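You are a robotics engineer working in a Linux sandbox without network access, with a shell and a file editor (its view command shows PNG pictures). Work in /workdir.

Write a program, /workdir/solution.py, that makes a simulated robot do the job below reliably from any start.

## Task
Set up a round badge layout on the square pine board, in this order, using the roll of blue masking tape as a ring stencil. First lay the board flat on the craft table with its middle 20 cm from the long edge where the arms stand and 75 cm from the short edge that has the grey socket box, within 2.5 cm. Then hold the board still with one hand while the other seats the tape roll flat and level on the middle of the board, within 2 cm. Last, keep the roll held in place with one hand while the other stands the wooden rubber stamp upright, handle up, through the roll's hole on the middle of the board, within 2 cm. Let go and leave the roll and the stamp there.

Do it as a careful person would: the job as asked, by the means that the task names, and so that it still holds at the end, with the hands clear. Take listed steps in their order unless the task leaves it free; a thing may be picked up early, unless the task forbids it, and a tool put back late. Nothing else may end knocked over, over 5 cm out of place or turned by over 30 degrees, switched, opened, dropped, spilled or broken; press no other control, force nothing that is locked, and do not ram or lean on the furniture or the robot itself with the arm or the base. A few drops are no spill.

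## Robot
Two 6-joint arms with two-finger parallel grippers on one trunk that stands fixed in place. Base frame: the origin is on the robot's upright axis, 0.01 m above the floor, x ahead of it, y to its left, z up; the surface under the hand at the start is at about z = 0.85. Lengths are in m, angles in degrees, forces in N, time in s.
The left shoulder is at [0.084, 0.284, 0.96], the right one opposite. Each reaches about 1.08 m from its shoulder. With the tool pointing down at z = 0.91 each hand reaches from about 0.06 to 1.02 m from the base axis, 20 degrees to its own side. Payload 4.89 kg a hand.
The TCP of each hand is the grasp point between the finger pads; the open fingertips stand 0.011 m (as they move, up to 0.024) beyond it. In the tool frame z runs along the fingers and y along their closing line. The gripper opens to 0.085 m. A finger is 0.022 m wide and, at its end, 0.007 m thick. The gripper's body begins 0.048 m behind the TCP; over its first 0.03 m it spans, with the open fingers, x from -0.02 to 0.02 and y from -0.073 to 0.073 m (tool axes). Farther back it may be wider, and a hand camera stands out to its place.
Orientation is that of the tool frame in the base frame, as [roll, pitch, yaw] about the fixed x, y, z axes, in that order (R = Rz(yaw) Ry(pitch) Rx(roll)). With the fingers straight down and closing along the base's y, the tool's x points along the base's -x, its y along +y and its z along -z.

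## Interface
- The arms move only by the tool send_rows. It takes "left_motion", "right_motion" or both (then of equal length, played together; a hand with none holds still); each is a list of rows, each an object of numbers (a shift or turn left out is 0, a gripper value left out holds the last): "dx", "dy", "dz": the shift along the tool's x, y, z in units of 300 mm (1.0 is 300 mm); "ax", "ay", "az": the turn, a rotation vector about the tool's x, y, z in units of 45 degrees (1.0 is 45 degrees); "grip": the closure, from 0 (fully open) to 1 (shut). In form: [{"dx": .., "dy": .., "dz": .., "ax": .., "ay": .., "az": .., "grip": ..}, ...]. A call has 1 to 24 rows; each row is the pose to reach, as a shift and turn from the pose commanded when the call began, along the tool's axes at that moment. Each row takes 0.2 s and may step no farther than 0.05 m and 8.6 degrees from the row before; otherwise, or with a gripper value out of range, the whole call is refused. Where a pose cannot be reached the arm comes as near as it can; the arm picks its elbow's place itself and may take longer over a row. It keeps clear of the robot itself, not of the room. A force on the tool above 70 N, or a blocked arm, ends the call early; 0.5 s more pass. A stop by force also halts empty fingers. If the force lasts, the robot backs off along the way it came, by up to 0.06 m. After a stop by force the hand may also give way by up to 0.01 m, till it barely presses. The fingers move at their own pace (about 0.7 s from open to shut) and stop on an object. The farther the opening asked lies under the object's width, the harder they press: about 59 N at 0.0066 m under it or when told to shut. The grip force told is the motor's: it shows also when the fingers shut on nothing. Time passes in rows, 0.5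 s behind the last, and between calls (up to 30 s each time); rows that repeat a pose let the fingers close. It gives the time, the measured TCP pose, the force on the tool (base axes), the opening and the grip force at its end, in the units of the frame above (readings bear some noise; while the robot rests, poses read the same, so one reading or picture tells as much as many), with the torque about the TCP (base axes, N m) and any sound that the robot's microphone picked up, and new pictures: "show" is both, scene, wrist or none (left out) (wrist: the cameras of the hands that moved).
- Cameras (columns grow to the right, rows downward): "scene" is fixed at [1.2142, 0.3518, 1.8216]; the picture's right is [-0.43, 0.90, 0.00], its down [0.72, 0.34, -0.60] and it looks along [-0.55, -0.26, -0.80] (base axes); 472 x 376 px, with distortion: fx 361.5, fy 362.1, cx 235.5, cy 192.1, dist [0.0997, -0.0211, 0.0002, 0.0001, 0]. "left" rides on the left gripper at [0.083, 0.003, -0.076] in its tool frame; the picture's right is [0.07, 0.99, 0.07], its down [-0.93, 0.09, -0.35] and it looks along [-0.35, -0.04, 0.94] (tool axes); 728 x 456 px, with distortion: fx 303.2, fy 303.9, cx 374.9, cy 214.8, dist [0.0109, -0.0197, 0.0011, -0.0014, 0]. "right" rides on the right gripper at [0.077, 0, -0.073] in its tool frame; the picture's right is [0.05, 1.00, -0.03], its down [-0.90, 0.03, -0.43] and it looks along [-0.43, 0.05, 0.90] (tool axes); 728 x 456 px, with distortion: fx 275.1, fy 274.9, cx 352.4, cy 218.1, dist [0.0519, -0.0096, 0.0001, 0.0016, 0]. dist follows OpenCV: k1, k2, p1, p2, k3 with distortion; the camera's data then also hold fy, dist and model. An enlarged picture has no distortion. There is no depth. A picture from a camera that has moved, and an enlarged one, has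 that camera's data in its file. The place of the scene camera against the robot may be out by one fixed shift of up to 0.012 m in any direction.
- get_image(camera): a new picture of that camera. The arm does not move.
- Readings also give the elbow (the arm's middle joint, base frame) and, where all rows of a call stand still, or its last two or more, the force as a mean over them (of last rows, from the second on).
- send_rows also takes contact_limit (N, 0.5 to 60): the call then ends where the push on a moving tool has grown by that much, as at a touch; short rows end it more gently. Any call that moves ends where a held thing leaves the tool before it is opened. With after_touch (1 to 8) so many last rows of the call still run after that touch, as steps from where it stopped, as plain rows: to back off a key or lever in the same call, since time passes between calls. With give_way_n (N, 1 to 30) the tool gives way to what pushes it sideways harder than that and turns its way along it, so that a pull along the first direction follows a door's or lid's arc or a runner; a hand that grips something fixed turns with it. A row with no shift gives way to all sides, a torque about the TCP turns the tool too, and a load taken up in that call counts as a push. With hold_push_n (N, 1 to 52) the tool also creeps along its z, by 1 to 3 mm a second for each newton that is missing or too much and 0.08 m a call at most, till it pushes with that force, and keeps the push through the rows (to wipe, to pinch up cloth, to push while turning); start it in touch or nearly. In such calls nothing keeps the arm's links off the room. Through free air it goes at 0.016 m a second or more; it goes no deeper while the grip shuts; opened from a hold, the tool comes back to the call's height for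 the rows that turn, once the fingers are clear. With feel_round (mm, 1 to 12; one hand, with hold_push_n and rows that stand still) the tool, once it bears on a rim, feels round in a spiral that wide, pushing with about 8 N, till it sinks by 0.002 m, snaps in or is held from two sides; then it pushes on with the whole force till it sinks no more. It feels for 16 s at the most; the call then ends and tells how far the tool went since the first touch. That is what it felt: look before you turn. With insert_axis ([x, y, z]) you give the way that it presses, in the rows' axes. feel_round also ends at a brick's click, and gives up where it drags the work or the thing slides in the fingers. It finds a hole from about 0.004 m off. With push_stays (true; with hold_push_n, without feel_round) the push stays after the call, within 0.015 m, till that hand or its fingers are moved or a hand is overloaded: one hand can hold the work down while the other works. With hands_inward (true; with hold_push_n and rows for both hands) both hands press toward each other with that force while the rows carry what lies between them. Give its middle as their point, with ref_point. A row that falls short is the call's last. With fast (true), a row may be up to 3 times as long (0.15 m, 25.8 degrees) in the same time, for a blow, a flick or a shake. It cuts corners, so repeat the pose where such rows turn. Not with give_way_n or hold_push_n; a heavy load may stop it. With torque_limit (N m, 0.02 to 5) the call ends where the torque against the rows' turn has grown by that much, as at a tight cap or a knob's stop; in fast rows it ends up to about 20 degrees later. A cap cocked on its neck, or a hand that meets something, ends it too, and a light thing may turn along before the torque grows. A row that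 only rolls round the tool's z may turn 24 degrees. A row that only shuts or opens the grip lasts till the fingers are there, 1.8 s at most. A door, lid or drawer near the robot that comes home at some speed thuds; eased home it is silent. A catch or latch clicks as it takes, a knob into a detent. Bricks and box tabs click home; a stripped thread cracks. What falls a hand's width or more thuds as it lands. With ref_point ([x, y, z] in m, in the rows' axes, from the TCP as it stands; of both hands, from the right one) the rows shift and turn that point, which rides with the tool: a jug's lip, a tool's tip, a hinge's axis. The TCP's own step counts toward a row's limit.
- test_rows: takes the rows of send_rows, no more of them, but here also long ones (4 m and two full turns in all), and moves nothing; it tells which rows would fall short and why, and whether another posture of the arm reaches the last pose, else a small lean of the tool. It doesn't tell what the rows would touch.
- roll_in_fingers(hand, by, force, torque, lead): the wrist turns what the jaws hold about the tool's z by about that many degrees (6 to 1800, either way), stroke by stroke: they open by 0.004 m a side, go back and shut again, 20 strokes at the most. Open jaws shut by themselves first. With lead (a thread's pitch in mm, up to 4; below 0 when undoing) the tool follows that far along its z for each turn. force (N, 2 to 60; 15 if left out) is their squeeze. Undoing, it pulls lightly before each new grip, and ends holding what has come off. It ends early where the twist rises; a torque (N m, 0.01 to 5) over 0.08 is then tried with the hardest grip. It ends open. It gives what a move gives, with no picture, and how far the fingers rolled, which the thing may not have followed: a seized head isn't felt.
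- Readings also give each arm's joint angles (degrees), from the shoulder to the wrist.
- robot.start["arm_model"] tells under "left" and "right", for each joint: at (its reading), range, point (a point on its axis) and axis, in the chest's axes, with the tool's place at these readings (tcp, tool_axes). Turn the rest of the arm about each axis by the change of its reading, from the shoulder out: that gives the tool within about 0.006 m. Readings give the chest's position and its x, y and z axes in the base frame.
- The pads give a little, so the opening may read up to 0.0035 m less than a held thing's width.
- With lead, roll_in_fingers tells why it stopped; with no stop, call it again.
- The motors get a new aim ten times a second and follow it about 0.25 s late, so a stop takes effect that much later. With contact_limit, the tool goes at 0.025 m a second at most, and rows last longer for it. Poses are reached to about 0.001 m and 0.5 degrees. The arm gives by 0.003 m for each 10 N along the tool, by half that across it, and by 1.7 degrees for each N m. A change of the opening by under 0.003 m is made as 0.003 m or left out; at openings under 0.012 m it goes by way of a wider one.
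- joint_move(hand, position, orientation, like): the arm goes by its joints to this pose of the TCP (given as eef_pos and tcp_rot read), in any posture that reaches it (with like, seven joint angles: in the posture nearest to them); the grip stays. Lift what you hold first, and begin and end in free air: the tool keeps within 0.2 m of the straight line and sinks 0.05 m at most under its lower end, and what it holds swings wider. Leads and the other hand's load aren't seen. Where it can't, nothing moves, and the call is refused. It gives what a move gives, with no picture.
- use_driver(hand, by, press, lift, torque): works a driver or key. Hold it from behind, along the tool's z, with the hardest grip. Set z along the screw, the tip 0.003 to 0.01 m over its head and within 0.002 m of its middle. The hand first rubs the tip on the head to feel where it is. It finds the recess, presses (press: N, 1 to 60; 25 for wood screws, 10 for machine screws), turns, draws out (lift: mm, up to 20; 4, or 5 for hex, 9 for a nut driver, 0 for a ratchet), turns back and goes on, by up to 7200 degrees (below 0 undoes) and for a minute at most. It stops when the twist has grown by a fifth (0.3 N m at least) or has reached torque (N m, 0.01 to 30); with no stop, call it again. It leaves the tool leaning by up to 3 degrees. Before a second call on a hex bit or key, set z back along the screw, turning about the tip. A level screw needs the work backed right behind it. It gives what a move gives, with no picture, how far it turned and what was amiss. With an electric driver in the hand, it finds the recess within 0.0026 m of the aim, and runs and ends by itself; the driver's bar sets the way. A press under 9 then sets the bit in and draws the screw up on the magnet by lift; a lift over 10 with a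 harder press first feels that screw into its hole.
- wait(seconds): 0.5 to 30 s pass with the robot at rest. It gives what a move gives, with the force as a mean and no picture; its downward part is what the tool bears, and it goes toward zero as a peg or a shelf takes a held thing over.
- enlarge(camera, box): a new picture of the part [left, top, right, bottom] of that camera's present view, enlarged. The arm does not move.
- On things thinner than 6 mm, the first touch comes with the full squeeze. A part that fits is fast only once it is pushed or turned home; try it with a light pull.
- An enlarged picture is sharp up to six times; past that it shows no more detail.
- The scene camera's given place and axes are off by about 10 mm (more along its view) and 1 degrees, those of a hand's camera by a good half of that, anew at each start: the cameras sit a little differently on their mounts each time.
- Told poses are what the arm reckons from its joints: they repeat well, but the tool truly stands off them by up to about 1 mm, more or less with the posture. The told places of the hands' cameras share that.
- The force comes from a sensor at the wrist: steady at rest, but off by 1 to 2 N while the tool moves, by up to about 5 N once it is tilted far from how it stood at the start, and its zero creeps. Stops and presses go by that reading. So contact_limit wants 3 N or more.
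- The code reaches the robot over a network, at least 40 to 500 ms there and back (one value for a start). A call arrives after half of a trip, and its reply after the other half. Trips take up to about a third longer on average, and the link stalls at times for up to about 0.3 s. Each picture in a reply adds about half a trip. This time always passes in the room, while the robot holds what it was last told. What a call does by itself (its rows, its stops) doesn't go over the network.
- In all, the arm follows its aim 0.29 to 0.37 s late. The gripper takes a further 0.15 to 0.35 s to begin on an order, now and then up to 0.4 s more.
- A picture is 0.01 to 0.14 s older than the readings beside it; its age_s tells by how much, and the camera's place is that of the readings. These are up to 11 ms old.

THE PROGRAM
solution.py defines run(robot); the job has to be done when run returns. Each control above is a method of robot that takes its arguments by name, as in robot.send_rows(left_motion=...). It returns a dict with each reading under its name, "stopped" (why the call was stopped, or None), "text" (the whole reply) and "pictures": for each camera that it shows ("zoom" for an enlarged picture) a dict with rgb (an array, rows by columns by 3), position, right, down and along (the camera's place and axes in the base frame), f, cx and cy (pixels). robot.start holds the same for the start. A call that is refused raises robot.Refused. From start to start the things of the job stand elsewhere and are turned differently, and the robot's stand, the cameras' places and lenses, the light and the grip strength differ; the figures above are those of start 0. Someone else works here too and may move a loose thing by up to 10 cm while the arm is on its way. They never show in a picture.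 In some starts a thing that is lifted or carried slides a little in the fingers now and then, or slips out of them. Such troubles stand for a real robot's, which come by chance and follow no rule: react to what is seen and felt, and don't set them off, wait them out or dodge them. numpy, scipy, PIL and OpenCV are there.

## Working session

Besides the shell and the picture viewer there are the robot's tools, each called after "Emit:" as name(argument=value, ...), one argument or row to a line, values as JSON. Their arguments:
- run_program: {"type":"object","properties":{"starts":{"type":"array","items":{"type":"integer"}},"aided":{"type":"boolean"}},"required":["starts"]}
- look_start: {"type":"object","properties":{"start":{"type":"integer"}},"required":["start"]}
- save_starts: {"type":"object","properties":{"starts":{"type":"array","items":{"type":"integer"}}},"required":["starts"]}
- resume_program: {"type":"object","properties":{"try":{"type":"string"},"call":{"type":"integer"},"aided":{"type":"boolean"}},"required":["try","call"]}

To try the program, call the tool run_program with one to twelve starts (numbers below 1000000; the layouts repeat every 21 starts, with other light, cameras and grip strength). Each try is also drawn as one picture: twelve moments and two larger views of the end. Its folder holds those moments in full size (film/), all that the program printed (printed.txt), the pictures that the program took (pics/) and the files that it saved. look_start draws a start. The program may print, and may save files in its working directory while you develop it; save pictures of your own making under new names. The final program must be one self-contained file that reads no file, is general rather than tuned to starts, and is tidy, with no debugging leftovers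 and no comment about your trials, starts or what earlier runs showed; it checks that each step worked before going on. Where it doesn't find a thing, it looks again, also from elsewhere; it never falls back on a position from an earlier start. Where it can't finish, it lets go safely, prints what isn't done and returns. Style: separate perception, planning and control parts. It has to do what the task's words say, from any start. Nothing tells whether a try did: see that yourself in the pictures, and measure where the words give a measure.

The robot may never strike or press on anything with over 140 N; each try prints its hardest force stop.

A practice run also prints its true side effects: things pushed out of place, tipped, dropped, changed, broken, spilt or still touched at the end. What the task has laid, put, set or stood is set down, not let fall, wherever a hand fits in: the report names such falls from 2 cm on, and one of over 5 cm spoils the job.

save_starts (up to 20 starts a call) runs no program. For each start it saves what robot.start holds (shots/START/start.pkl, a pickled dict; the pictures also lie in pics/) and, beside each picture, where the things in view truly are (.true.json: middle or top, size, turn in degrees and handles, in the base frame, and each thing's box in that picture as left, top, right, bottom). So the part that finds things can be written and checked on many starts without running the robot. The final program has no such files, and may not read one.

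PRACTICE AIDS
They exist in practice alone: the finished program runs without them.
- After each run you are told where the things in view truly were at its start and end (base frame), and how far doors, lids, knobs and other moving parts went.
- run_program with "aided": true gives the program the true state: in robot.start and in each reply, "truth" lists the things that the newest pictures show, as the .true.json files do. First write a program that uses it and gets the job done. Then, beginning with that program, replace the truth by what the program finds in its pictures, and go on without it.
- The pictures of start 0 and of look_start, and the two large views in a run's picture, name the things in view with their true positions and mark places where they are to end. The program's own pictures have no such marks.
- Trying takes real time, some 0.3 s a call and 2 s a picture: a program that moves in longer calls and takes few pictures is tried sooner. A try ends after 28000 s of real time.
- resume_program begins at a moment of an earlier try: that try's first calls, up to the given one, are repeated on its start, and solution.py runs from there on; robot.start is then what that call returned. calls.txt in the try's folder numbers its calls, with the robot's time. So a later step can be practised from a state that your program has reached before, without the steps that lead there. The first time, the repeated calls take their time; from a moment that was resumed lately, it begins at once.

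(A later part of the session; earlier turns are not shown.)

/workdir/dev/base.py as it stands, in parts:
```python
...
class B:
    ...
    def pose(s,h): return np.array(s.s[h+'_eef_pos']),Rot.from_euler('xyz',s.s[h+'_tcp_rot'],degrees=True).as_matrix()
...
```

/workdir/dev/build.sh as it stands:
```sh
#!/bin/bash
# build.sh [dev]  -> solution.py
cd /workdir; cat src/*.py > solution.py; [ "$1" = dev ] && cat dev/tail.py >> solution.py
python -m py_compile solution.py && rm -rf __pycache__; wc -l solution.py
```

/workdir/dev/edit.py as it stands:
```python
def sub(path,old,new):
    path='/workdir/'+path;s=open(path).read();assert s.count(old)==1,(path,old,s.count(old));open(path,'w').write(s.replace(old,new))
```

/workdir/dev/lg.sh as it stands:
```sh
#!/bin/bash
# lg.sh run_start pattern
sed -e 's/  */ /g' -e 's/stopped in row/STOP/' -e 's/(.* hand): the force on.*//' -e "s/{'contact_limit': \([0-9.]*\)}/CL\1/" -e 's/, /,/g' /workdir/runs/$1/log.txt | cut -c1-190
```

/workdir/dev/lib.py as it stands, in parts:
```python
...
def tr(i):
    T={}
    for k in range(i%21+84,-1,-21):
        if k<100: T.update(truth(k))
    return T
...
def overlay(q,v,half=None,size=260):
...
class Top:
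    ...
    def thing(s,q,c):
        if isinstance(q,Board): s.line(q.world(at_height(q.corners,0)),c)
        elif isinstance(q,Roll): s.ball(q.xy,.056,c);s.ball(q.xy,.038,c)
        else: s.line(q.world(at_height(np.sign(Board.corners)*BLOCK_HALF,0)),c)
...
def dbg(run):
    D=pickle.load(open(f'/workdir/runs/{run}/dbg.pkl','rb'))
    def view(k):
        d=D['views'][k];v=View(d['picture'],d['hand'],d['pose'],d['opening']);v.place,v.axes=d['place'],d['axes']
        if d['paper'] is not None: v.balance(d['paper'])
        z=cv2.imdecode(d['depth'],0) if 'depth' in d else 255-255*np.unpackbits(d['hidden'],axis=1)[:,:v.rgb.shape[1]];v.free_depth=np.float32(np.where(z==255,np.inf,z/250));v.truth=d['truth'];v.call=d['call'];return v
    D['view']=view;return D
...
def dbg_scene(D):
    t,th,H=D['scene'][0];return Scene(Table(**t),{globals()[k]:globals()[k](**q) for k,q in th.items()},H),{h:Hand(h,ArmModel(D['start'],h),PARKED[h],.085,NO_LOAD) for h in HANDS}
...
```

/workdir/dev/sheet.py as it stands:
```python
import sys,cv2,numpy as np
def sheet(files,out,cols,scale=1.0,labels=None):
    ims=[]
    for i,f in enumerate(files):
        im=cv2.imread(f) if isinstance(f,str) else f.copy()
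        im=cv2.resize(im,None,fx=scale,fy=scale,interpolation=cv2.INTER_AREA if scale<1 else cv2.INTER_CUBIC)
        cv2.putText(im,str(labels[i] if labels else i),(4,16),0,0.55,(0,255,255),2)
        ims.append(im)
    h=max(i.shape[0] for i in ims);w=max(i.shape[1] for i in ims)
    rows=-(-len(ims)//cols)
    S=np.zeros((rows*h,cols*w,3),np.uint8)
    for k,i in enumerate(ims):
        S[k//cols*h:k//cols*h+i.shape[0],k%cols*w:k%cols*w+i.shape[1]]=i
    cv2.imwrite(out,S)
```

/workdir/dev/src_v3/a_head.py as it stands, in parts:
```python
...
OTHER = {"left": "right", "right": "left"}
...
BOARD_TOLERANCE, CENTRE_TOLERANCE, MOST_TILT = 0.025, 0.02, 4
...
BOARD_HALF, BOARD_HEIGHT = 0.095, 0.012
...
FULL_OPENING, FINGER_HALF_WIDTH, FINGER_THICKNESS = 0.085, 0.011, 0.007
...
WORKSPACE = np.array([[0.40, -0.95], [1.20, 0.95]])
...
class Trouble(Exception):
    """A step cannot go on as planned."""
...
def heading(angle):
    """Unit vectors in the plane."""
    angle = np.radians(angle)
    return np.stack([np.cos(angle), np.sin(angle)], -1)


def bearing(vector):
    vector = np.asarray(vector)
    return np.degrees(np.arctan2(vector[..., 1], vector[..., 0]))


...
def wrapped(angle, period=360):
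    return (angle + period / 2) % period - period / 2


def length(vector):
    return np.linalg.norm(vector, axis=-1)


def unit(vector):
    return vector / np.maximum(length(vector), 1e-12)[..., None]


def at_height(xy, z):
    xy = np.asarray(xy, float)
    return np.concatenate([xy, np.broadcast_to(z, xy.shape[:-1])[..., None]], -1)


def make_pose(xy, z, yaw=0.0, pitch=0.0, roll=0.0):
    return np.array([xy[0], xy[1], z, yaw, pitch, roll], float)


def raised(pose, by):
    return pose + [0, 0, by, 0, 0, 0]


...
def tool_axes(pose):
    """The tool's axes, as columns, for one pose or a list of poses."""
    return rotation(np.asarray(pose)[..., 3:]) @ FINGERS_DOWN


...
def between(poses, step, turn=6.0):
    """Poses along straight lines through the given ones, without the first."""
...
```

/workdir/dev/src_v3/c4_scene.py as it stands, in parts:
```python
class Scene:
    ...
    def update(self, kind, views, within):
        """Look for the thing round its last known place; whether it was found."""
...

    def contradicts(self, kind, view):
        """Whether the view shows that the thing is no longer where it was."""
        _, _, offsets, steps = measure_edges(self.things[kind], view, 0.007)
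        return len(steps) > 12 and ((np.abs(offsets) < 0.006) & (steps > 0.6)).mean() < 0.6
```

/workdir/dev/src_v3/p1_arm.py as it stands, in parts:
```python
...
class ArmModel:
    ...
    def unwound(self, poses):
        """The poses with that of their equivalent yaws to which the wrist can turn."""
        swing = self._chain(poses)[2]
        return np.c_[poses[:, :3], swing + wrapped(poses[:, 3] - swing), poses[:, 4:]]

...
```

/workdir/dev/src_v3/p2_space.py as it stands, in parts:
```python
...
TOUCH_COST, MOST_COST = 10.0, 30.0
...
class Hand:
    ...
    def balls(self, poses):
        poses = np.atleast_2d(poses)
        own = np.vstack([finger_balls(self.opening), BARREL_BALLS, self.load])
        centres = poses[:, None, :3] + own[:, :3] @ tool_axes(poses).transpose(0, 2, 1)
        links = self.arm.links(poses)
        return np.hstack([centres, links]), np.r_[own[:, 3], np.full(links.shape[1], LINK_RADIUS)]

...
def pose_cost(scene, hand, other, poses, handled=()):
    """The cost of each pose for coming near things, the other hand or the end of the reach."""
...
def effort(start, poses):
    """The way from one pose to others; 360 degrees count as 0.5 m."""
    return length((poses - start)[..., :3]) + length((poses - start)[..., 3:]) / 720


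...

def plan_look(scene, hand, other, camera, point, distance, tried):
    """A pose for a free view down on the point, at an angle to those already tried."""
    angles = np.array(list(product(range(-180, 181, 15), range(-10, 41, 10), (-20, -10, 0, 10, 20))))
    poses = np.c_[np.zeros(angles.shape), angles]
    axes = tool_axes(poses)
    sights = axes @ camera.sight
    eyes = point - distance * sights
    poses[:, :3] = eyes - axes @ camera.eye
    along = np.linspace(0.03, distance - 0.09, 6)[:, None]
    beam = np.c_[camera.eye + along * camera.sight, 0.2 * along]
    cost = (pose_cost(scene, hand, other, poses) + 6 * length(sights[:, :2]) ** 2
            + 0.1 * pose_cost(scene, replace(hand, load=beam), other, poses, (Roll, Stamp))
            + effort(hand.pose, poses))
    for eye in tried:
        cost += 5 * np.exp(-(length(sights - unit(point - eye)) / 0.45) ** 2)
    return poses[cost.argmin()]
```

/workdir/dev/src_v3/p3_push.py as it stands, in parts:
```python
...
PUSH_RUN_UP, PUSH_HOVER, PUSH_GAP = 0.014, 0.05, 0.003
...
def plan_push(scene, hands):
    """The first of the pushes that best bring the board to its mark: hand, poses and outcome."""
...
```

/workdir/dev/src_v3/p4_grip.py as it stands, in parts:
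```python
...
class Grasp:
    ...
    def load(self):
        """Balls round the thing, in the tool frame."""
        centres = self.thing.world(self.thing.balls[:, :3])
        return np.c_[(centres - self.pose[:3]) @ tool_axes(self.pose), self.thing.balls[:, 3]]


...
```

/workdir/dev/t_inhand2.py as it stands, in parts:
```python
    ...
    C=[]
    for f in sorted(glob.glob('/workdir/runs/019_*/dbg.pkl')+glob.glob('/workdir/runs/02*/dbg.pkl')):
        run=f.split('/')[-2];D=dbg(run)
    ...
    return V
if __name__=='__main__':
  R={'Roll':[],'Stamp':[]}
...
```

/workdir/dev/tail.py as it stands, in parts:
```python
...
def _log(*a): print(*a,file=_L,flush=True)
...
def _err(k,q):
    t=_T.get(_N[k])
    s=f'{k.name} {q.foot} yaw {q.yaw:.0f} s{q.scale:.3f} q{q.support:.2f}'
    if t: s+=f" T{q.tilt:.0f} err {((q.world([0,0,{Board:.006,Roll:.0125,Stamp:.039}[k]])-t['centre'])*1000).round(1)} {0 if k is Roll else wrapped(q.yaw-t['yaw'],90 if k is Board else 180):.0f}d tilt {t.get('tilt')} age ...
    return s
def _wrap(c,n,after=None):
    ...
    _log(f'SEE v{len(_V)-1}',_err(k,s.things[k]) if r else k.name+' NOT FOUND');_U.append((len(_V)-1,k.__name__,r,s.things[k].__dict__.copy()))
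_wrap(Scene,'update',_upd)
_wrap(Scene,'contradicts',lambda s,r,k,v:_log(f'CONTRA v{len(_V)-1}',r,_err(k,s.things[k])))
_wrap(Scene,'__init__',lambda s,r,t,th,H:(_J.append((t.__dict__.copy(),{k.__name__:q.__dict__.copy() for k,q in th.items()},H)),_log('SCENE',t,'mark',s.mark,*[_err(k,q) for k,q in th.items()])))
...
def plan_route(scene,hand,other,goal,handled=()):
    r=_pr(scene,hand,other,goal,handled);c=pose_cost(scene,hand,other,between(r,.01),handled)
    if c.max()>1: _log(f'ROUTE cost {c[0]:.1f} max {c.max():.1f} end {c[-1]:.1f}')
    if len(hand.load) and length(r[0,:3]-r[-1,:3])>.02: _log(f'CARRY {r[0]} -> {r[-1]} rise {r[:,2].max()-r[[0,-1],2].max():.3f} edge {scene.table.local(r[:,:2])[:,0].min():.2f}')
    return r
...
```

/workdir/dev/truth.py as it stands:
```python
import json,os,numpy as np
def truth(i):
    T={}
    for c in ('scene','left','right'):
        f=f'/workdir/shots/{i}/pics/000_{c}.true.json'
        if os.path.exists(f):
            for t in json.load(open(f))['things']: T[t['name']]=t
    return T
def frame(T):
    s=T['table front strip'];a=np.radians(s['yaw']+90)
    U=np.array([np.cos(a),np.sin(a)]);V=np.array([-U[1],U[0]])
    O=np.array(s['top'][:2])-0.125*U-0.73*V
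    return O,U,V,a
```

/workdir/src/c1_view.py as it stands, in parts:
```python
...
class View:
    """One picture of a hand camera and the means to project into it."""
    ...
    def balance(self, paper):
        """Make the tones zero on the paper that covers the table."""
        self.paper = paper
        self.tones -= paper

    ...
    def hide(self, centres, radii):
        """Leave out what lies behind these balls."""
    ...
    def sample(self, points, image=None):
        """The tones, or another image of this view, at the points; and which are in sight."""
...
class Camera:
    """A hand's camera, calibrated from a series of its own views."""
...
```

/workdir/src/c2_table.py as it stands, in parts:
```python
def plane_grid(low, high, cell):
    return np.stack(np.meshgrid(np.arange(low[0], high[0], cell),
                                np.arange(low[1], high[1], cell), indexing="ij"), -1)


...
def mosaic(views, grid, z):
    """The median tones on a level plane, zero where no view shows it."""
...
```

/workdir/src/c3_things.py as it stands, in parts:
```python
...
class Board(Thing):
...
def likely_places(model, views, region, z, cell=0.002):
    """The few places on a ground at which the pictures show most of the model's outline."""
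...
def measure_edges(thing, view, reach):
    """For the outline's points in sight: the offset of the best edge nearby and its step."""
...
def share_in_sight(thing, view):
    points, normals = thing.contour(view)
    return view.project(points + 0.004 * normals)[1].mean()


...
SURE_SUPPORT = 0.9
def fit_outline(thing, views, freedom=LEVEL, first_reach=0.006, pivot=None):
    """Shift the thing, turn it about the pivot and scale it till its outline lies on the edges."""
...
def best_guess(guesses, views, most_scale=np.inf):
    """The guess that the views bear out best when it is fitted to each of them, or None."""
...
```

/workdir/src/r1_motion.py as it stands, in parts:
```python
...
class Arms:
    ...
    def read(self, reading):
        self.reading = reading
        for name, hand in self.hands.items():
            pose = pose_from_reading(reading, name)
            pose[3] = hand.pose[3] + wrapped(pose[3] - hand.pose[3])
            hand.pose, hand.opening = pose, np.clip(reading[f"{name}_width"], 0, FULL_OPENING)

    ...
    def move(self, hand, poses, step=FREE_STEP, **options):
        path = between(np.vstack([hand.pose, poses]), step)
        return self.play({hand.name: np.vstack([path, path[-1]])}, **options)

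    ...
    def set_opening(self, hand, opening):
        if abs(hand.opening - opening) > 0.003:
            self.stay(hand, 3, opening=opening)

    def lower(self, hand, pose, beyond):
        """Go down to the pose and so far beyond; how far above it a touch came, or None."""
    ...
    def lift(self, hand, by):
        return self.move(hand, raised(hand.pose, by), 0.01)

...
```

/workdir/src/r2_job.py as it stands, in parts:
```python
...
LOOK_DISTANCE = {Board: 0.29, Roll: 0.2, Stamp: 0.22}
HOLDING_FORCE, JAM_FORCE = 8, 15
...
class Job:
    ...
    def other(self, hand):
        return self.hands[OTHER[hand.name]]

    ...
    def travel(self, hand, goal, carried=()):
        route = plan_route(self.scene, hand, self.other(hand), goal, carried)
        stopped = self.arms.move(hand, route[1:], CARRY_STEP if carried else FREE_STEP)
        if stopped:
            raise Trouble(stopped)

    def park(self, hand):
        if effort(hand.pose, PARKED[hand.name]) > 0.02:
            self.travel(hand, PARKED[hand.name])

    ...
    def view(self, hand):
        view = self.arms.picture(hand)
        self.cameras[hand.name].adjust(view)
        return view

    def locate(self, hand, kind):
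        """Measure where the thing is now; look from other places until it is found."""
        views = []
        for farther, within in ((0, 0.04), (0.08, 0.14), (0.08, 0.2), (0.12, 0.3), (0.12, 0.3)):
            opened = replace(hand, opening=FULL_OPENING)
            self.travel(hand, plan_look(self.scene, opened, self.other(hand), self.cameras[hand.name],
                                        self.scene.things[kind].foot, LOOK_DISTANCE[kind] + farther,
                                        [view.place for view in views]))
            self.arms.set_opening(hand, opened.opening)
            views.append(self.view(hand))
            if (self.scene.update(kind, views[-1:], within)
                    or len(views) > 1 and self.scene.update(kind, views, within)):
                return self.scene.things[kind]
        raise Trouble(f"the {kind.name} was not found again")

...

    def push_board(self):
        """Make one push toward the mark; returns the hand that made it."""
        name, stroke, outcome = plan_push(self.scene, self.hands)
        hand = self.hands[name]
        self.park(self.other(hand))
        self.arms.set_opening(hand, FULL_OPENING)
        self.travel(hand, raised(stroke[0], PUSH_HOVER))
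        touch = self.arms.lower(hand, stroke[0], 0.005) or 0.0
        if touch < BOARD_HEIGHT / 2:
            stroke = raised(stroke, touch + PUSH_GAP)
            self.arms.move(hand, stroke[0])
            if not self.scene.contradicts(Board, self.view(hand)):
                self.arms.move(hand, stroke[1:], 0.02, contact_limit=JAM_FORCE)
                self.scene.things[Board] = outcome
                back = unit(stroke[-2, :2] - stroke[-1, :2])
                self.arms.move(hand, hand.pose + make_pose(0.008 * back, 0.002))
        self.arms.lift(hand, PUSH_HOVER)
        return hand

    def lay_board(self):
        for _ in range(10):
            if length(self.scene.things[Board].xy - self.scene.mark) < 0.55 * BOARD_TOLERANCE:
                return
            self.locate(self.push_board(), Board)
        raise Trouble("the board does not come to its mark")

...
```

```bash
cd /workdir && cat > dev/t_margin.py <<'E'
exec(open('/workdir/dev/lib.py').read())
R={};runs={f.split('_start')[1].split('/')[0]:f for f in sorted(glob.glob('/workdir/runs/0*/dbg.pkl'))}
N={Board:'square pine plaque',Roll:'masking tape',Stamp:'rubber stamp'}
for s,f in list(runs.items())[int(sys.argv[1])::2]:
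    D=dbg(f.split('/')[-2]);V=[D['view'](k) for k in range(18)];T=tr(int(s))
    z=D['scene'][0][0]['z'] if D['scene'] else .8635;R[s]=[]
    for k in N:
        G=likely_places(k(),V,WORKSPACE,z);c=np.array(T[N[k]]['centre'][:2]);F=[q for q in (best_guess([g],V) for g in G) if q]
        R[s]+=[max([g.support/G[0].support for g in G if length(g.xy-c)<.01],default=0),max([q.support for q in F if length(q.xy-c)<.01],default=0),max([q.support for q in F if length(q.xy-c)>=.01],default=0)]
pickle.dump(R,open(f'/workdir/dev/box{sys.argv[1]}.pkl','wb'))
E
python3 dev/t_margin.py 0 & python3 dev/t_margin.py 1; wait; python3 -c "
import pickle,numpy as np
np.set_printoptions(suppress=True,linewidth=150)
R={**pickle.load(open('/workdir/dev/box0.pkl','rb')),**pickle.load(open('/workdir/dev/box1.pkl','rb'))};A=np.array(list(R.values()))
print(len(A),'per kind: rel score, true support, false support');print(np.percentile(A,[0,5,50,95,100],axis=0).round(2))
for k in sorted(R,key=lambda k:R[k][7]-max(R[k][8],.75))[:5]: print(k,np.round(R[k],2))"
```

```text
65 per kind: rel score, true support, false support
[[1.   0.94 0.   1.   1.   0.   1.   0.84 0.  ]
 [1.   1.   0.   1.   1.   0.   1.   0.87 0.  ]
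 [1.   1.   0.   1.   1.   0.   1.   0.95 0.  ]
 [1.   1.   0.9  1.   1.   0.   1.   1.   0.  ]
 [1.   1.   0.95 1.   1.   0.   1.   1.   0.  ]]
6 [1.   1.   0.91 1.   1.   0.   1.   0.84 0.  ]
147 [1.   1.   0.   1.   1.   0.   1.   0.85 0.  ]
151 [1.   1.   0.   1.   1.   0.   1.   0.86 0.  ]
120 [1.   1.   0.   1.   1.   0.   1.   0.87 0.  ]
111 [1.   1.   0.85 1.   1.   0.   1.   0.88 0.  ]
```

```bash
cd /workdir && dev/build.sh && python3 dev/lint.py; dev/build.sh dev; rm -rf dev/src_v3; cp -r src dev/src_v3
```

```text
1803 solution.py
unused local eye outline
unused run
1867 solution.py
```

Emit:
run_program(
  starts=[144,152,153,154,155,156,157,158,159,160],
  aided=true,
)

```text
start 144: the program ran to its end; ended at 301 s after 121 calls; force stops 0; side effects: none; picture: runs/024_start144/film.png
truly, at the start (base frame, m): square pine plaque middle [0.721, 0.126, 0.871], turned -100.0 degrees; table front strip top [0.695, -0.079, 0.865], turned -96.0 degrees; masking tape middle [0.673, -0.311, 0.877], turned -21.0 degrees; rubber stamp middle [0.568, -0.601, 0.904], turned -94.0 degrees; dark blue felt squeegee middle [0.868, -0.37, 0.867], turned -147.0 degrees
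truly, at the end (base frame, m): square pine plaque middle [0.772, -0.066, 0.871], turned -95.0 degrees; table front strip top [0.695, -0.079, 0.865], turned -96.0 degrees; masking tape middle [0.771, -0.067, 0.889], turned -22.0 degrees; rubber stamp middle [0.77, -0.068, 0.916], turned -39.0 degrees
truly, parts that move: heat tool switch slides from 0 (shut) to 9 (open) mm: 0 at the start, 0 to 0 on the way, 0 at the end
Done: the board is on its mark, with the tape roll and the stamp on its middle.

start 152: the program ran to its end; ended at 349 s after 130 calls; force stops 0; side effects: glue brush was pushed out of place; picture: runs/024_start152/film.png
truly, at the start (base frame, m): square pine plaque middle [0.716, 0.112, 0.875], turned -118.0 degrees; table front strip top [0.745, 0.016, 0.869], turned -95.0 degrees; masking tape middle [0.71, -0.225, 0.881], turned -121.0 degrees; rubber stamp middle [0.802, -0.544, 0.908], turned -78.0 degrees
truly, at the end (base frame, m): square pine plaque middle [0.811, 0.033, 0.875], turned -78.0 degrees; table front strip top [0.745, 0.016, 0.869], turned -95.0 degrees; masking tape middle [0.812, 0.03, 0.893], turned -121.0 degrees; rubber stamp middle [0.812, 0.03, 0.92], turned -40.0 degrees
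truly, parts that move: heat tool switch slides from 0 (shut) to 9 (open) mm: 0 at the start, 0 to 0 on the way, 0 at the end
Done: the board is on its mark, with the tape roll and the stamp on its middle.

start 153: the program ran to its end; ended at 272 s after 124 calls; force stops 0; side effects: none; picture: runs/024_start153/film.png
truly, at the start (base frame, m): square pine plaque middle [0.727, 0.267, 0.861], turned -86.0 degrees; table front strip top [0.736, 0.07, 0.855], turned -85.0 degrees; masking tape middle [0.842, -0.15, 0.867], turned -1.0 degrees; rubber stamp middle [0.775, -0.375, 0.894], turned -86.0 degrees; lid middle [0.859, 0.526, 0.962], turned 110.0 degrees; tea tin middle [0.859, 0.526, 0.911], turned 110.0 degrees; big white glue bottle middle [0.918, -0.502, 0.949], turned 95.0 degrees; wide flat glue brush middle [0.915, 0.166, 0.861], turned 87.0 degrees
truly, at the end (base frame, m): square pine plaque middle [0.801, 0.094, 0.861], turned -82.0 degrees; table front strip top [0.736, 0.07, 0.855], turned -85.0 degrees; masking tape middle [0.8, 0.093, 0.879], turned -1.0 degrees; rubber stamp middle [0.798, 0.091, 0.906], turned -34.0 degrees; lid middle [0.859, 0.526, 0.962], turned 110.0 degrees; glue bottle nozzle cap middle [0.918, -0.502, 1.057], turned 95.0 degrees
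truly, parts that move: heat tool switch slides from 0 (shut) to 9 (open) mm: 0 at the start, 0 to 0 on the way, 0 at the end
Done: the board is on its mark, with the tape roll and the stamp on its middle.

start 154: the program ran to its end; ended at 264 s after 114 calls; force stops 0; side effects: none; picture: runs/024_start154/film.png
truly, at the start (base frame, m): square pine plaque middle [0.733, 0.268, 0.874], turned 89.0 degrees; table front strip top [0.725, -0.044, 0.868], turned -93.0 degrees; masking tape middle [0.802, -0.504, 0.881], turned -94.0 degrees; rubber stamp middle [0.711, -0.543, 0.907], turned -97.0 degrees; mug middle [0.677, -0.282, 0.919], turned -113.0 degrees; dark blue felt squeegee middle [0.936, -0.328, 0.871], turned -156.0 degrees
truly, at the end (base frame, m): square pine plaque middle [0.795, -0.029, 0.874], turned 93.0 degrees; table front strip top [0.725, -0.044, 0.868], turned -93.0 degrees; masking tape middle [0.795, -0.029, 0.893], turned -94.0 degrees; rubber stamp middle [0.794, -0.03, 0.919], turned -39.0 degrees; mug middle [0.677, -0.282, 0.919], turned -113.0 degrees
truly, parts that move: heat tool switch slides from 0 (shut) to 9 (open) mm: 0 at the start, 0 to 0 on the way, 0 at the end
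Done: the board is on its mark, with the tape roll and the stamp on its middle.

start 155: the program ran to its end; ended at 319 s after 116 calls; force stops 0; side effects: none; picture: runs/024_start155/film.png
truly, at the start (base frame, m): 
truly, at the end (base frame, m): square pine plaque middle [0.776, -0.031, 0.858], turned 106.0 degrees; table front strip top [0.697, -0.042, 0.852], turned -94.0 degrees; masking tape middle [0.774, -0.032, 0.877], turned -137.0 degrees; rubber stamp middle [0.774, -0.034, 0.903], turned -36.0 degrees; glue bottle nozzle cap middle [0.688, -0.382, 1.055], turned -16.0 degrees; big white glue bottle middle [0.688, -0.382, 0.946], turned -16.0 degrees; mug middle [0.795, 0.523, 0.901], turned -8.0 degrees
truly, parts that move: heat tool switch slides from 0 (shut) to 9 (open) mm: 0 at the start, 0 to 0 on the way, 0 at the end
Done: the board is on its mark, with the tape roll and the stamp on its middle.

start 156: the program ran to its end; ended at 288 s after 120 calls; force stops 0; side effects: none; picture: runs/024_start156/film.png
truly, at the start (base frame, m): square pine plaque middle [0.796, 0.382, 0.87], turned -179.0 degrees; table front strip top [0.744, 0.008, 0.864], turned -88.0 degrees; masking tape middle [0.723, -0.326, 0.876], turned -35.0 degrees; rubber stamp middle [0.775, -0.45, 0.903], turned -74.0 degrees; stain bottle nozzle cap middle [0.787, -0.166, 1.04], turned 133.0 degrees; brown stain squeeze bottle middle [0.789, -0.164, 0.944], turned 133.0 degrees
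truly, at the end (base frame, m): square pine plaque middle [0.813, 0.031, 0.87], turned -160.0 degrees; table front strip top [0.744, 0.008, 0.864], turned -88.0 degrees; masking tape middle [0.811, 0.029, 0.888], turned -37.0 degrees; rubber stamp middle [0.81, 0.03, 0.915], turned -40.0 degrees; lid middle [0.669, 0.649, 0.972], turned 139.0 degrees; tea tin middle [0.669, 0.649, 0.921], turned 139.0 degrees; stain bottle nozzle cap middle [0.787, -0.166, 1.04], turned 133.0 degrees
truly, parts that move: heat tool switch slides from 0 (shut) to 9 (open) mm: 0 at the start, 0 to 0 on the way, 0 at the end
Done: the board is on its mark, with the tape roll and the stamp on its middle.

start 157: the program ran to its end; ended at 277 s after 109 calls; force stops 0; side effects: none; picture: runs/024_start157/film.png
truly, at the start (base frame, m): square pine plaque middle [0.771, 0.35, 0.859], turned 88.0 degrees; table front strip top [0.682, 0.01, 0.853], turned -94.0 degrees; masking tape middle [0.637, -0.156, 0.865], turned -127.0 degrees; rubber stamp middle [0.723, -0.578, 0.892], turned -113.0 degrees
truly, at the end (base frame, m): square pine plaque middle [0.748, 0.023, 0.859], turned 84.0 degrees; table front strip top [0.682, 0.01, 0.853], turned -94.0 degrees; masking tape middle [0.748, 0.024, 0.877], turned -126.0 degrees; rubber stamp middle [0.747, 0.023, 0.904], turned -81.0 degrees
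truly, parts that move: heat tool switch slides from 0 (shut) to 9 (open) mm: 0 at the start, 0 to 0 on the way, 0 at the end
Done: the board is on its mark, with the tape roll and the stamp on its middle.

start 158: the program ran to its end; ended at 268 s after 110 calls; force stops 0; side effects: none; picture: runs/024_start158/film.png
truly, at the start (base frame, m): square pine plaque middle [0.737, 0.461, 0.867], turned 74.0 degrees; table front strip top [0.693, 0.051, 0.861], turned -87.0 degrees; masking tape middle [0.647, -0.177, 0.873], turned -35.0 degrees; rubber stamp middle [0.659, -0.488, 0.9], turned -80.0 degrees; glue stick middle [0.675, -0.341, 0.909], turned 170.0 degrees; ink bottle cap middle [0.831, -0.187, 0.985], turned -76.0 degrees; black ink bottle middle [0.831, -0.187, 0.925], turned -76.0 degrees; wide flat glue brush middle [0.947, 0.16, 0.867], turned 75.0 degrees
truly, at the end (base frame, m): square pine plaque middle [0.769, 0.072, 0.867], turned 110.0 degrees; table front strip top [0.693, 0.051, 0.861], turned -87.0 degrees; masking tape middle [0.769, 0.071, 0.885], turned -34.0 degrees; rubber stamp middle [0.768, 0.072, 0.912], turned -37.0 degrees; glue stick middle [0.675, -0.341, 0.909], turned 170.0 degrees; ink bottle cap middle [0.831, -0.187, 0.985], turned -76.0 degrees
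truly, parts that move: heat tool switch slides from 0 (shut) to 9 (open) mm: 0 at the start, 0 to 0 on the way, 0 at the end
Done: the board is on its mark, with the tape roll and the stamp on its middle.

start 159: the program ran to its end; ended at 383 s after 141 calls; force stops 0; side effects: none; picture: runs/024_start159/film.png
truly, at the start (base frame, m): square pine plaque middle [0.723, 0.394, 0.874], turned -178.0 degrees; table front strip top [0.706, 0.042, 0.868], turned -92.0 degrees; masking tape middle [0.722, -0.178, 0.881], turned 7.0 degrees; rubber stamp middle [0.626, -0.373, 0.907], turned -87.0 degrees; wood stain tin middle [0.76, 0.683, 0.927], turned -16.0 degrees
truly, at the end (base frame, m): square pine plaque middle [0.783, 0.059, 0.874], turned -151.0 degrees; table front strip top [0.706, 0.042, 0.868], turned -92.0 degrees; masking tape middle [0.783, 0.062, 0.893], turned 8.0 degrees; rubber stamp middle [0.783, 0.061, 0.919], turned -40.0 degrees; lid middle [0.671, -0.602, 0.981], turned 164.0 degrees; tea tin middle [0.671, -0.602, 0.927], turned 164.0 degrees; wood stain tin middle [0.76, 0.683, 0.927], turned -16.0 degrees
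truly, parts that move: heat tool switch slides from 0 (shut) to 9 (open) mm: 0 at the start, 0 to 0 on the way, 0 at the end
Done: the board is on its mark, with the tape roll and the stamp on its middle.

start 160: the program ran to its end; ended at 384 s after 156 calls; force stops 0; side effects: none; picture: runs/024_start160/film.png
truly, at the start (base frame, m): square pine plaque middle [0.66, 0.316, 0.867], turned -18.0 degrees; table front strip top [0.675, 0.035, 0.861], turned -92.0 degrees; masking tape middle [0.668, -0.182, 0.874], turned -88.0 degrees; rubber stamp middle [0.632, -0.331, 0.9], turned -104.0 degrees; glue stick middle [0.724, 0.496, 0.91], turned -164.0 degrees; ink bottle cap middle [0.886, 0.386, 0.985], turned 107.0 degrees; black ink bottle middle [0.886, 0.386, 0.925], turned 107.0 degrees; dark blue felt squeegee middle [0.88, -0.261, 0.864], turned 16.0 degrees; wide flat glue brush middle [0.88, 0.169, 0.867], turned -16.0 degrees; round paint brush middle [0.949, -0.174, 0.868], turned -18.0 degrees; wood stain tin middle [0.606, -0.558, 0.92], turned 152.0 degrees; short speckled paper offcut middle [0.961, 0.531, 0.861], its own corners [[1.009, 0.502, 0.861], [0.931, 0.558, 0.861], [0.914, 0.558, 0.861], [1.003, 0.493, 0.861]], 100% lying open; paint stir stick middle [0.999, -0.11, 0.863], turned -83.0 degrees
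truly, at the end (base frame, m): square pine plaque middle [0.751, 0.051, 0.867], turned -6.0 degrees; table front strip top [0.675, 0.035, 0.861], turned -92.0 degrees; masking tape middle [0.749, 0.049, 0.886], turned -86.0 degrees; rubber stamp middle [0.749, 0.049, 0.912], turned -40.0 degrees; wood stain tin middle [0.606, -0.558, 0.92], turned 152.0 degrees; glue stick middle [0.724, 0.496, 0.91], turned -164.0 degrees; ink bottle cap middle [0.886, 0.386, 0.985], turned 107.0 degrees
truly, parts that move: heat tool switch slides from 0 (shut) to 9 (open) mm: 0 at the start, 0 to 0 on the way, 0 at the end
Setback: stopped in row 11 (right hand): the held thing left the tool; the commanded pose is now the measured one.
Done: the board is on its mark, with the tape roll and the stamp on its middle.
```

```bash
cd /workdir; dev/lg.sh 024_start152 | awk '/^review/{exit} {print}' | grep -E 'CL15|SEE|TOUCH|CL4|True|ROUTE' | sed -e 's/ T\[.*\] oF[-0-9.]*//' -e 's/ w0.08[0-9]*//' -e 's/ s0.9.*//' | cut -c1-110; python3 - <<'E'
exec(open('dev/lib.py').read())
D=dbg('024_start152');sc,H=dbg_scene(D);lo,hi=(.58,-.2),(1.1,.35)
t=Top(sc,750,lo,hi);t.thing(sc.things[Board],(0,0,0))
for u,c in zip([u for u in D['updates'] if u[1]=='Board'][:5],[(255,0,0),(0,160,0),(0,0,255),(255,0,255),(0,200,200)]): t.thing(Board(**u[3]),c)
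V=[D['view'](k) for k in range(18)];g=plane_grid(lo,hi,1/750)
m=np.clip(128+mosaic(V,g,sc.table.z)[0]*[100,300,300],0,255).astype('u1')
k=[u[0] for u in D['updates'] if u[1]=='Board'][-1];v=D['view'](k)
cv2.imwrite('view/a.png',np.hstack([t.im,m,v.sample(at_height(g,sc.table.z),v.rgb)[0][...,::-1]]))
E
```

```text
 #31 t66.6 l n19 g CL4.5 [ 0.619 0.18 0.88 -27.8 -0.3 0.3 ] F[0.3,0.1,1.1] STOP 19 
TOUCH 0.1
 #34 t75.5 l n9 g CL15 [ 0.754 0.113 0.883 -40.8 0.2 -0.1 ] F[0.0,0.4,0.8] 
SEE v19 board [0.877 0.096 0.869] yaw 61
 #42 t105.0 l n19 g CL4.5 [ 0.928 0.202 0.882 61. -11.9 -0.1 ] F[0.8,-0.2,1.8] STOP 19 
TOUCH 0.3
 #45 t116.6 l n20 g CL15 [ 0.801 0.023 0.885 88.3 -12. 0.1 ] F[0.8,0.4,0.7] 
SEE v21 board [ 0.826 -0.083 0.869] yaw 88
 #52 t139.5 r n19 g CL4.5 [ 0.838 -0.201 0.882 88.3 11.9 0. ] F[0.1,0.1,1.1] STOP 19 
TOUCH 0.1
 #55 t147.6 r n14 g CL15 [ 0.85 -0.067 0.884 101.8 12.3 0.2 ] F[0.3,-0.6,0.3] 
SEE v23 board [0.812 0.033 0.869] yaw 12
```

View /workdir/view/a.png

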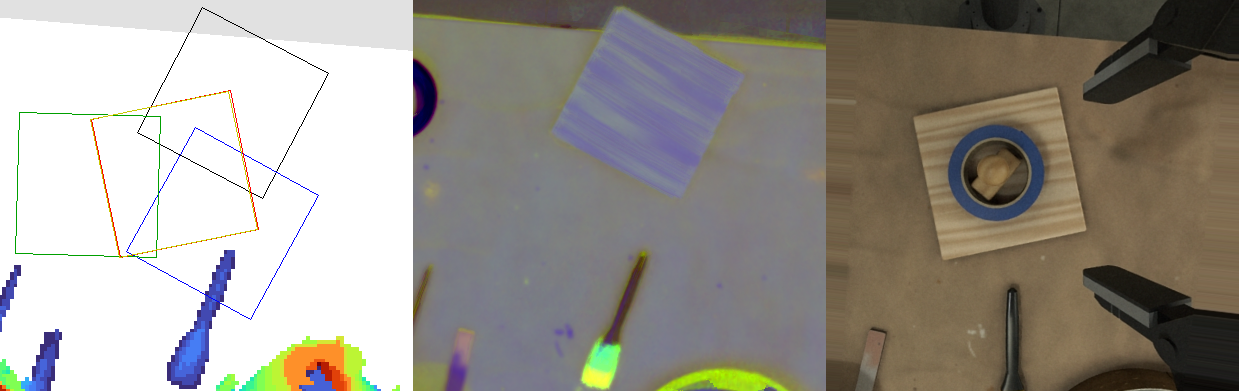

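```bash
cd /workdir && dev/lg.sh 024_start152 | grep -m1 CONTRA; cat runs/0{19,2?}_*/log.txt | grep 'CONTRA.* board' | python3 -c "
import sys,re,numpy as np
for l in sys.stdin:
    m=re.search(r'err \[(.*?)\] (\S+)',l)
    if m:
        e=np.array(m.group(1).split(),float)
        if (np.hypot(*e[:2])>5)!=('True' in l): print(l.split()[2],e,m.group(2))
"; python3 - <<'E'
exec(open('dev/lib.py').read())
D=dbg('024_start152');sc,H=dbg_scene(D);v=D['view'](18)
cv2.imwrite('view/a.png',overlay(sc.things[Board],v,half=400,size=480))
_,_,o,s=measure_edges(sc.things[Board],v,.007);print(len(s),((abs(o)<.006)&(s>.6)).mean())
E
```

```text
CONTRA v18 False board [0.717 0.11 0.869] yaw 62 s0.994 q1.00 T0 err [-33.4 -58.2 -0. ] 0d tilt 0 age 0
False [ 11.5 -74.5  -0.5] 1d
False [-35.4  77.2   2. ] -0d
False [-33.4 -58.2  -0. ] 0d
7 1.0
```

View /workdir/view/a.png

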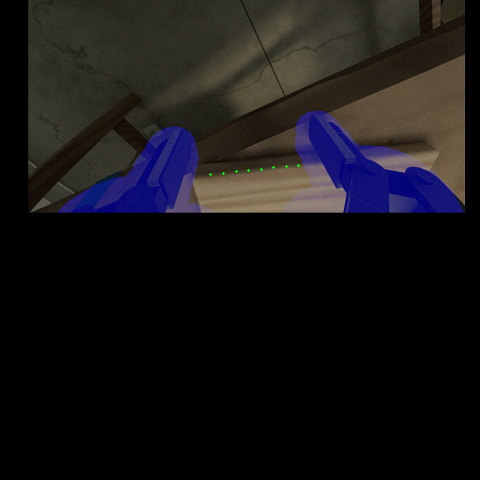

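```bash
cd /workdir; cat > dev/t_sides.py <<'E'
exec(open('/workdir/dev/lib.py').read())
import os,re
if not os.path.exists('/workdir/dev/sides.pkl'):
    C=[]
    for f in sorted(glob.glob('/workdir/runs/01[5-9]_*/dbg.pkl')+glob.glob('/workdir/runs/02*/dbg.pkl')):
        run=f.split('/')[-2];D=dbg(run)
        for k in map(int,re.findall(r'CONTRA v(\d+) \w+ board',open(f[:-7]+'log.txt').read())):
            U=[u[3] for u in D['updates'] if u[1]=='Board' and u[0]<k] or [D['scene'][0][1]['Board']]
            if 'square pine plaque' in D['views'][k]['truth']: C.append((run,k,U[-1],D['views'][k]))
    pickle.dump(C,open('/workdir/dev/sides.pkl','wb'))
def cases():
    for run,k,b,d in pickle.load(open('/workdir/dev/sides.pkl','rb')):
        v=View(d['picture'],d['hand'],d['pose'],d['opening']);v.place,v.axes=d['place'],d['axes'];v.balance(d['paper'])
        b=Board(**b);yield run,k,b,v,length(b.xy-d['truth']['square pine plaque']['centre'][:2])
def sides(b,v,tol=.005):
    p,_,o,s=measure_edges(b,v,.007);i=np.round(wrapped(bearing(p[:,:2]-b.xy)-b.yaw-90*np.round((bearing(v.pose[:2]-b.xy)-b.yaw)/90))/90).astype(int)%4
    return np.bincount(i,minlength=4),np.bincount(i,(abs(o)<tol)&(s>.6),4).astype(int)
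if __name__=='__main__':
    import collections;N=collections.Counter();W=[];S=[];rng=np.random.default_rng(0)
    for run,k,b,v,e in cases():
        n,m=sides(b,v);w=(m/np.maximum(n,1))[n>=5].min(initial=1)
        if e>.006: print(run[4:],round(e*1000),n,m)
        else:
            N[int((n>=5).sum())]+=1;W.append(w)
            if w<.8: print('  unmoved',run,n,m)
            if (n>=5).sum()>=3:
                r=[]
                for d in (.02,.03,.05):
                    for a in range(4):
                        n,m=sides(replace(b,foot=b.foot+at_height(d*heading(b.yaw+90*a),0)),v);r.append((m/np.maximum(n,1))[n>=5].min(initial=1))
                S.append(r)
    print(N,np.percentile(W,[0,2,10]));print('missed',(np.array(S)>=.7).mean(0).round(2))
E
python3 dev/t_sides.py
```

```text
start1 90 [19  7  0  0] [0 0 0 0]
start1 110 [8 0 0 0] [8 0 0 0]
  unmoved 015_start14 [8 0 0 0] [0 0 0 0]
  unmoved 015_start6 [7 0 0 0] [3 0 0 0]
  unmoved 015_start8 [7 0 0 0] [2 0 0 0]
  unmoved 016_start14 [7 0 0 0] [1 0 0 0]
  unmoved 016_start3 [15 20 19  0] [ 6 20 17  0]
start7 54 [20  2  0  0] [2 0 0 0]
  unmoved 016_start8 [7 0 0 0] [1 0 0 0]
  unmoved 017_start100 [7 0 0 0] [1 0 0 0]
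  unmoved 017_start100 [ 0 16 17 16] [ 0  1 17 16]
  unmoved 017_start100 [ 0 16 17 16] [ 0  1 11 11]
  unmoved 017_start100 [ 0 16 17 16] [ 0  1 11 11]
  unmoved 017_start100 [ 0 16 18 16] [ 0  1 13 10]
  unmoved 017_start100 [ 0 16 18 16] [ 0  1 12 10]
  unmoved 017_start100 [ 0 16 18 16] [ 0  1 12 10]
  unmoved 017_start100 [ 0 16 17 16] [ 0  1 11 11]
  unmoved 017_start100 [ 0 16 17 16] [ 0  1 12 10]
  unmoved 017_start100 [ 0 16 17 16] [ 0  1 11 10]
  unmoved 017_start100 [ 0 16 18 16] [ 0  1 12 11]
  unmoved 017_start101 [ 0 12 16 18] [ 0 12 12 17]
start102 63 [12  9  0  0] [0 8 0 0]
start103 81 [8 0 0 0] [0 0 0 0]
start105 149 [11  0 18 17] [11  0 18 17]
start106 93 [15  5  0  0] [1 0 0 0]
start106 88 [8 0 0 0] [8 0 0 0]
  unmoved 017_start107 [7 0 0 0] [5 0 0 0]
  unmoved 017_start107 [12 17 18  0] [ 0 17 18  0]
  unmoved 019_start100 [6 0 0 0] [1 0 0 0]
start105 91 [13  1  0  0] [1 1 0 0]
start105 75 [4 0 0 0] [4 0 0 0]
start107 85 [7 0 0 0] [0 0 0 0]
  unmoved 019_start112 [13  5  0  0] [13  0  0  0]
  unmoved 020_start113 [8 0 0 0] [4 0 0 0]
start117 68 [12  6  0  4] [0 0 0 1]
  unmoved 020_start121 [8 0 0 0] [0 0 0 0]
  unmoved 021_start128 [8 0 0 0] [1 0 0 0]
  unmoved 021_start129 [8 0 0 0] [2 0 0 0]
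  unmoved 022_start132 [5 0 0 0] [2 0 0 0]
start133 88 [11  7  0  0] [1 0 0 0]
start136 82 [16  8  0  4] [0 5 0 0]
  unmoved 022_start138 [8 0 0 0] [2 0 0 0]
  unmoved 022_start142 [7 0 0 0] [2 0 0 0]
  unmoved 023_start149 [7 0 0 0] [0 0 0 0]
  unmoved 023_start150 [8 0 0 0] [1 0 0 0]
start144 60 [11  9  0  0] [0 3 0 0]
start152 67 [7 0 0 0] [7 0 0 0]
  unmoved 024_start153 [7 0 0 0] [0 0 0 0]
  unmoved 024_start154 [12  6  0  5] [12  0  0  5]
  unmoved 024_start155 [5 0 0 0] [0 0 0 0]
Counter({1: 82, 2: 41, 3: 25, 0: 15}) [0.     0.     0.0625]
missed [0.24 0.04 0.16 0.08 0.2  0.08 0.16 0.   0.12 0.   0.   0.  ]
```

```bash
cd /workdir && python3 - <<'E'
import sys,re;sys.path.insert(0,'dev')
from edit import sub
t=open('src/r2_job.py').read()
a=t.index('    def locate(self');b=t.index('            if (self.scene.update(kind, views[-1:]')
t=t[:a]+'''    def look(self, hand, kind, farther, earlier=()):
        """A view on the thing's last known place, from another side than the earlier ones."""
        opened = replace(hand, opening=FULL_OPENING)
        self.travel(hand, plan_look(self.scene, opened, self.other(hand), self.cameras[hand.name],
                                    self.scene.things[kind].foot, LOOK_DISTANCE[kind] + farther,
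                                    [view.place for view in earlier]))
        self.arms.set_opening(hand, opened.opening)
        return self.view(hand)

    def locate(self, hand, kind):
        """Measure where the thing is now; look from other places until it is found."""
        views = []
        for farther, within in ((0, 0.04), (0.08, 0.14), (0.08, 0.2), (0.12, 0.3), (0.12, 0.3)):
            views.append(self.look(hand, kind, farther, views))
'''+t[b:]
a=t.index('    def push_board(self');b=t.index('        raise Trouble("the board does not come')
t=t[:a]+'''    def sees_board_unmoved(self, hand):
        """Check the board with the idle hand's camera; the pushing hand's sees little of it."""
        unmoved = False
        with suppress(Trouble):
            unmoved = self.scene.confirms(Board, self.look(hand, Board, 0.07))
        self.park(hand)
        return unmoved

    def push_board(self, wary):
        """Make one push toward the mark, unless the board has moved; returns the pushing hand."""
        name, stroke, outcome = plan_push(self.scene, self.hands)
        hand = self.hands[name]
        self.park(self.other(hand))
        self.arms.set_opening(hand, FULL_OPENING)
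        self.travel(hand, raised(stroke[0], PUSH_HOVER))
        touch = self.arms.lower(hand, stroke[0], 0.005) or 0.0
        if touch < BOARD_HEIGHT / 2:
            stroke = raised(stroke, touch + PUSH_GAP)
            self.arms.move(hand, stroke[0])
            if not wary or self.sees_board_unmoved(self.other(hand)):
                self.arms.move(hand, stroke[1:], 0.02, contact_limit=JAM_FORCE)
                self.scene.things[Board] = outcome
                back = unit(stroke[-2, :2] - stroke[-1, :2])
                self.arms.move(hand, hand.pose + make_pose(0.008 * back, 0.002))
        self.arms.lift(hand, PUSH_HOVER)
        return hand

    def lay_board(self):
        false_alarm = False
        for _ in range(10):
            before = self.scene.things[Board]
            if length(before.xy - self.scene.mark) < 0.55 * BOARD_TOLERANCE:
                return
            after = self.locate(self.push_board(wary=not false_alarm), Board)
            false_alarm = length(after.xy - before.xy) < 0.005
'''+t[b:]
open('src/r2_job.py','w').write(t)
sub('src/c4_scene.py','''    def contradicts(self''','''    def confirms(self, kind, view):
        """Whether the view shows that the thing is still where it was."""
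        thing = self.things[kind]
        return share_in_sight(thing, view) > 0.55 and fit_outline(thing, [view]).support > SURE_SUPPORT

    def contradicts(self''')
sub('dev/tail.py',"_wrap(Scene,'update',_upd)","""_wrap(Scene,'update',_upd)
_wrap(Scene,'confirms',lambda s,r,k,v:_log(f'CONFIRM v{len(_V)-1} {r} share {share_in_sight(s.things[k],v):.2f} fit {fit_outline(s.things[k],[v]).support:.2f}',_err(k,s.things[k])))""")
E
cat > dev/t_watch.py <<'E'
exec(open('/workdir/dev/lib.py').read())
C=pickle.load(open('/workdir/dev/sides.pkl','rb'));R=[];last=None
for run,k,b,d in C:
    if run<'022': continue
    if run!=last:
        D=dbg(run);sc,H=dbg_scene(D);last=run;P={v['hand']:v for v in D['views'][:2]}
    sc.things[Board]=B=Board(**b);pu=replace(H[d['hand']],pose=H[d['hand']].arm.unwound(d['pose'][None])[0]);w=H[OTHER[pu.name]];s=P[w.name];A=tool_axes(s['pose'])
    cam=Camera.__new__(Camera);cam.eye=(s['place']-s['pose'][:3])@A;cam.sight=s['axes']@unit(np.array([0,-.12,1]))@A
    p=plan_look(sc,w,pu,cam,B.foot,.29+float(sys.argv[1]),[]);X=tool_axes(p)@A.T@s['axes']
    v=View(dict(s['picture'],position=p[:3]+tool_axes(p)@cam.eye,right=X[:,0],down=X[:,1],along=X[:,2]),w.name,p,.085);c,r=pu.balls(pu.pose);v.hide(c[0],r+.004)
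    try: rc=pose_cost(sc,w,pu,between(plan_route(sc,w,pu,p),.01)).max()
    except Trouble: rc=99
    R.append([share_in_sight(B,v),rc,np.degrees(np.arccos(unit(v.place-B.foot)[2]))])
print(len(R),'share routecost angle');print(np.percentile(R,[0,5,25,50,95,100],axis=0).T.round(2))
E
python3 dev/t_watch.py .07 & python3 dev/t_watch.py .0 > /tmp/o; wait; cat /tmp/o
```

```text
58 share routecost angle
[[ 0.38  0.84  0.85  0.88  0.98  1.  ]
 [ 0.    0.    0.    0.    0.   17.89]
 [ 7.15  9.25 12.8  21.72 27.85 35.29]]
58 share routecost angle
[[ 0.72  0.78  0.84  0.88  0.98  1.  ]
 [ 0.    0.    0.    0.    0.   36.4 ]
 [ 3.48  5.75  8.7  22.98 33.36 35.51]]
```

```bash
cd /workdir && sed -i 's/^    R.append(/    if rc>2: print(run,B.foot,pu.pose.round(2),p.round(2),pose_cost(sc,w,pu,p),w.arm.slack(p[None]),pose_cost(sc,w,pu.parked(),p),pose_cost(sc,w,pu,w.pose))\n    R.append(/' dev/t_watch.py && python3 dev/t_watch.py .07
```

```text
024_start155 [0.7178 0.242  0.8525] [  0.74   0.12   0.87 -72.1   -0.1    0.2 ] [  0.57   0.2    1.06 150.    40.   -20.  ] [17.8938] [0.0235] [0.] [0.]
58 share routecost angle
[[ 0.38  0.84  0.85  0.88  0.98  1.  ]
 [ 0.    0.    0.    0.    0.   17.89]
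 [ 7.15  9.25 12.8  21.72 27.85 35.29]]
```

```bash
cd /workdir && python3 - <<'E'
t=open('src/p2_space.py').read()
a=t.index('def plan_look(')
t=t[:a]+'''def plan_look(scene, hand, other, camera, point, least_distance, tried):
    """A pose for a free view down on the point, at an angle to those already tried."""
    angles = np.array(list(product(range(-180, 181, 15), range(-10, 41, 10), (-20, -10, 0, 10, 20))))
    axes = tool_axes(np.c_[np.zeros(angles.shape), angles])
    sights = axes @ camera.sight
    sight_cost = 6 * length(sights[:, :2]) ** 2
    for eye in tried:
        sight_cost += 5 * np.exp(-(length(sights - unit(point - eye)) / 0.45) ** 2)
    for distance in np.arange(least_distance, 0.56, 0.06):
        poses = np.c_[point - distance * sights - axes @ camera.eye, angles]
        along = np.linspace(0.03, distance - 0.09, 6)[:, None]
        beam = np.c_[camera.eye + along * camera.sight, 0.2 * along]
        touch = pose_cost(scene, hand, other, poses)
        blocked = pose_cost(scene, replace(hand, load=beam), other, poses, (Roll, Stamp))
        best = (touch + sight_cost + 0.1 * blocked + effort(hand.pose, poses)).argmin()
        if touch[best] < TOUCH_COST / 3:
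            return poses[best]
    raise Trouble(f"the {hand.name} hand has no room to look")


'''
open('src/p2_space.py','w').write(t)
E
python3 dev/t_watch.py .07; dev/build.sh && python3 dev/lint.py; dev/build.sh dev
```

```text
58 share routecost angle
[[ 0.38  0.84  0.85  0.88  0.98  1.  ]
 [ 0.    0.    0.    0.    0.    0.99]
 [ 7.15  9.25 12.8  21.72 27.85 35.29]]
1825 solution.py
unused local eye outline
unused run
1890 solution.py
```

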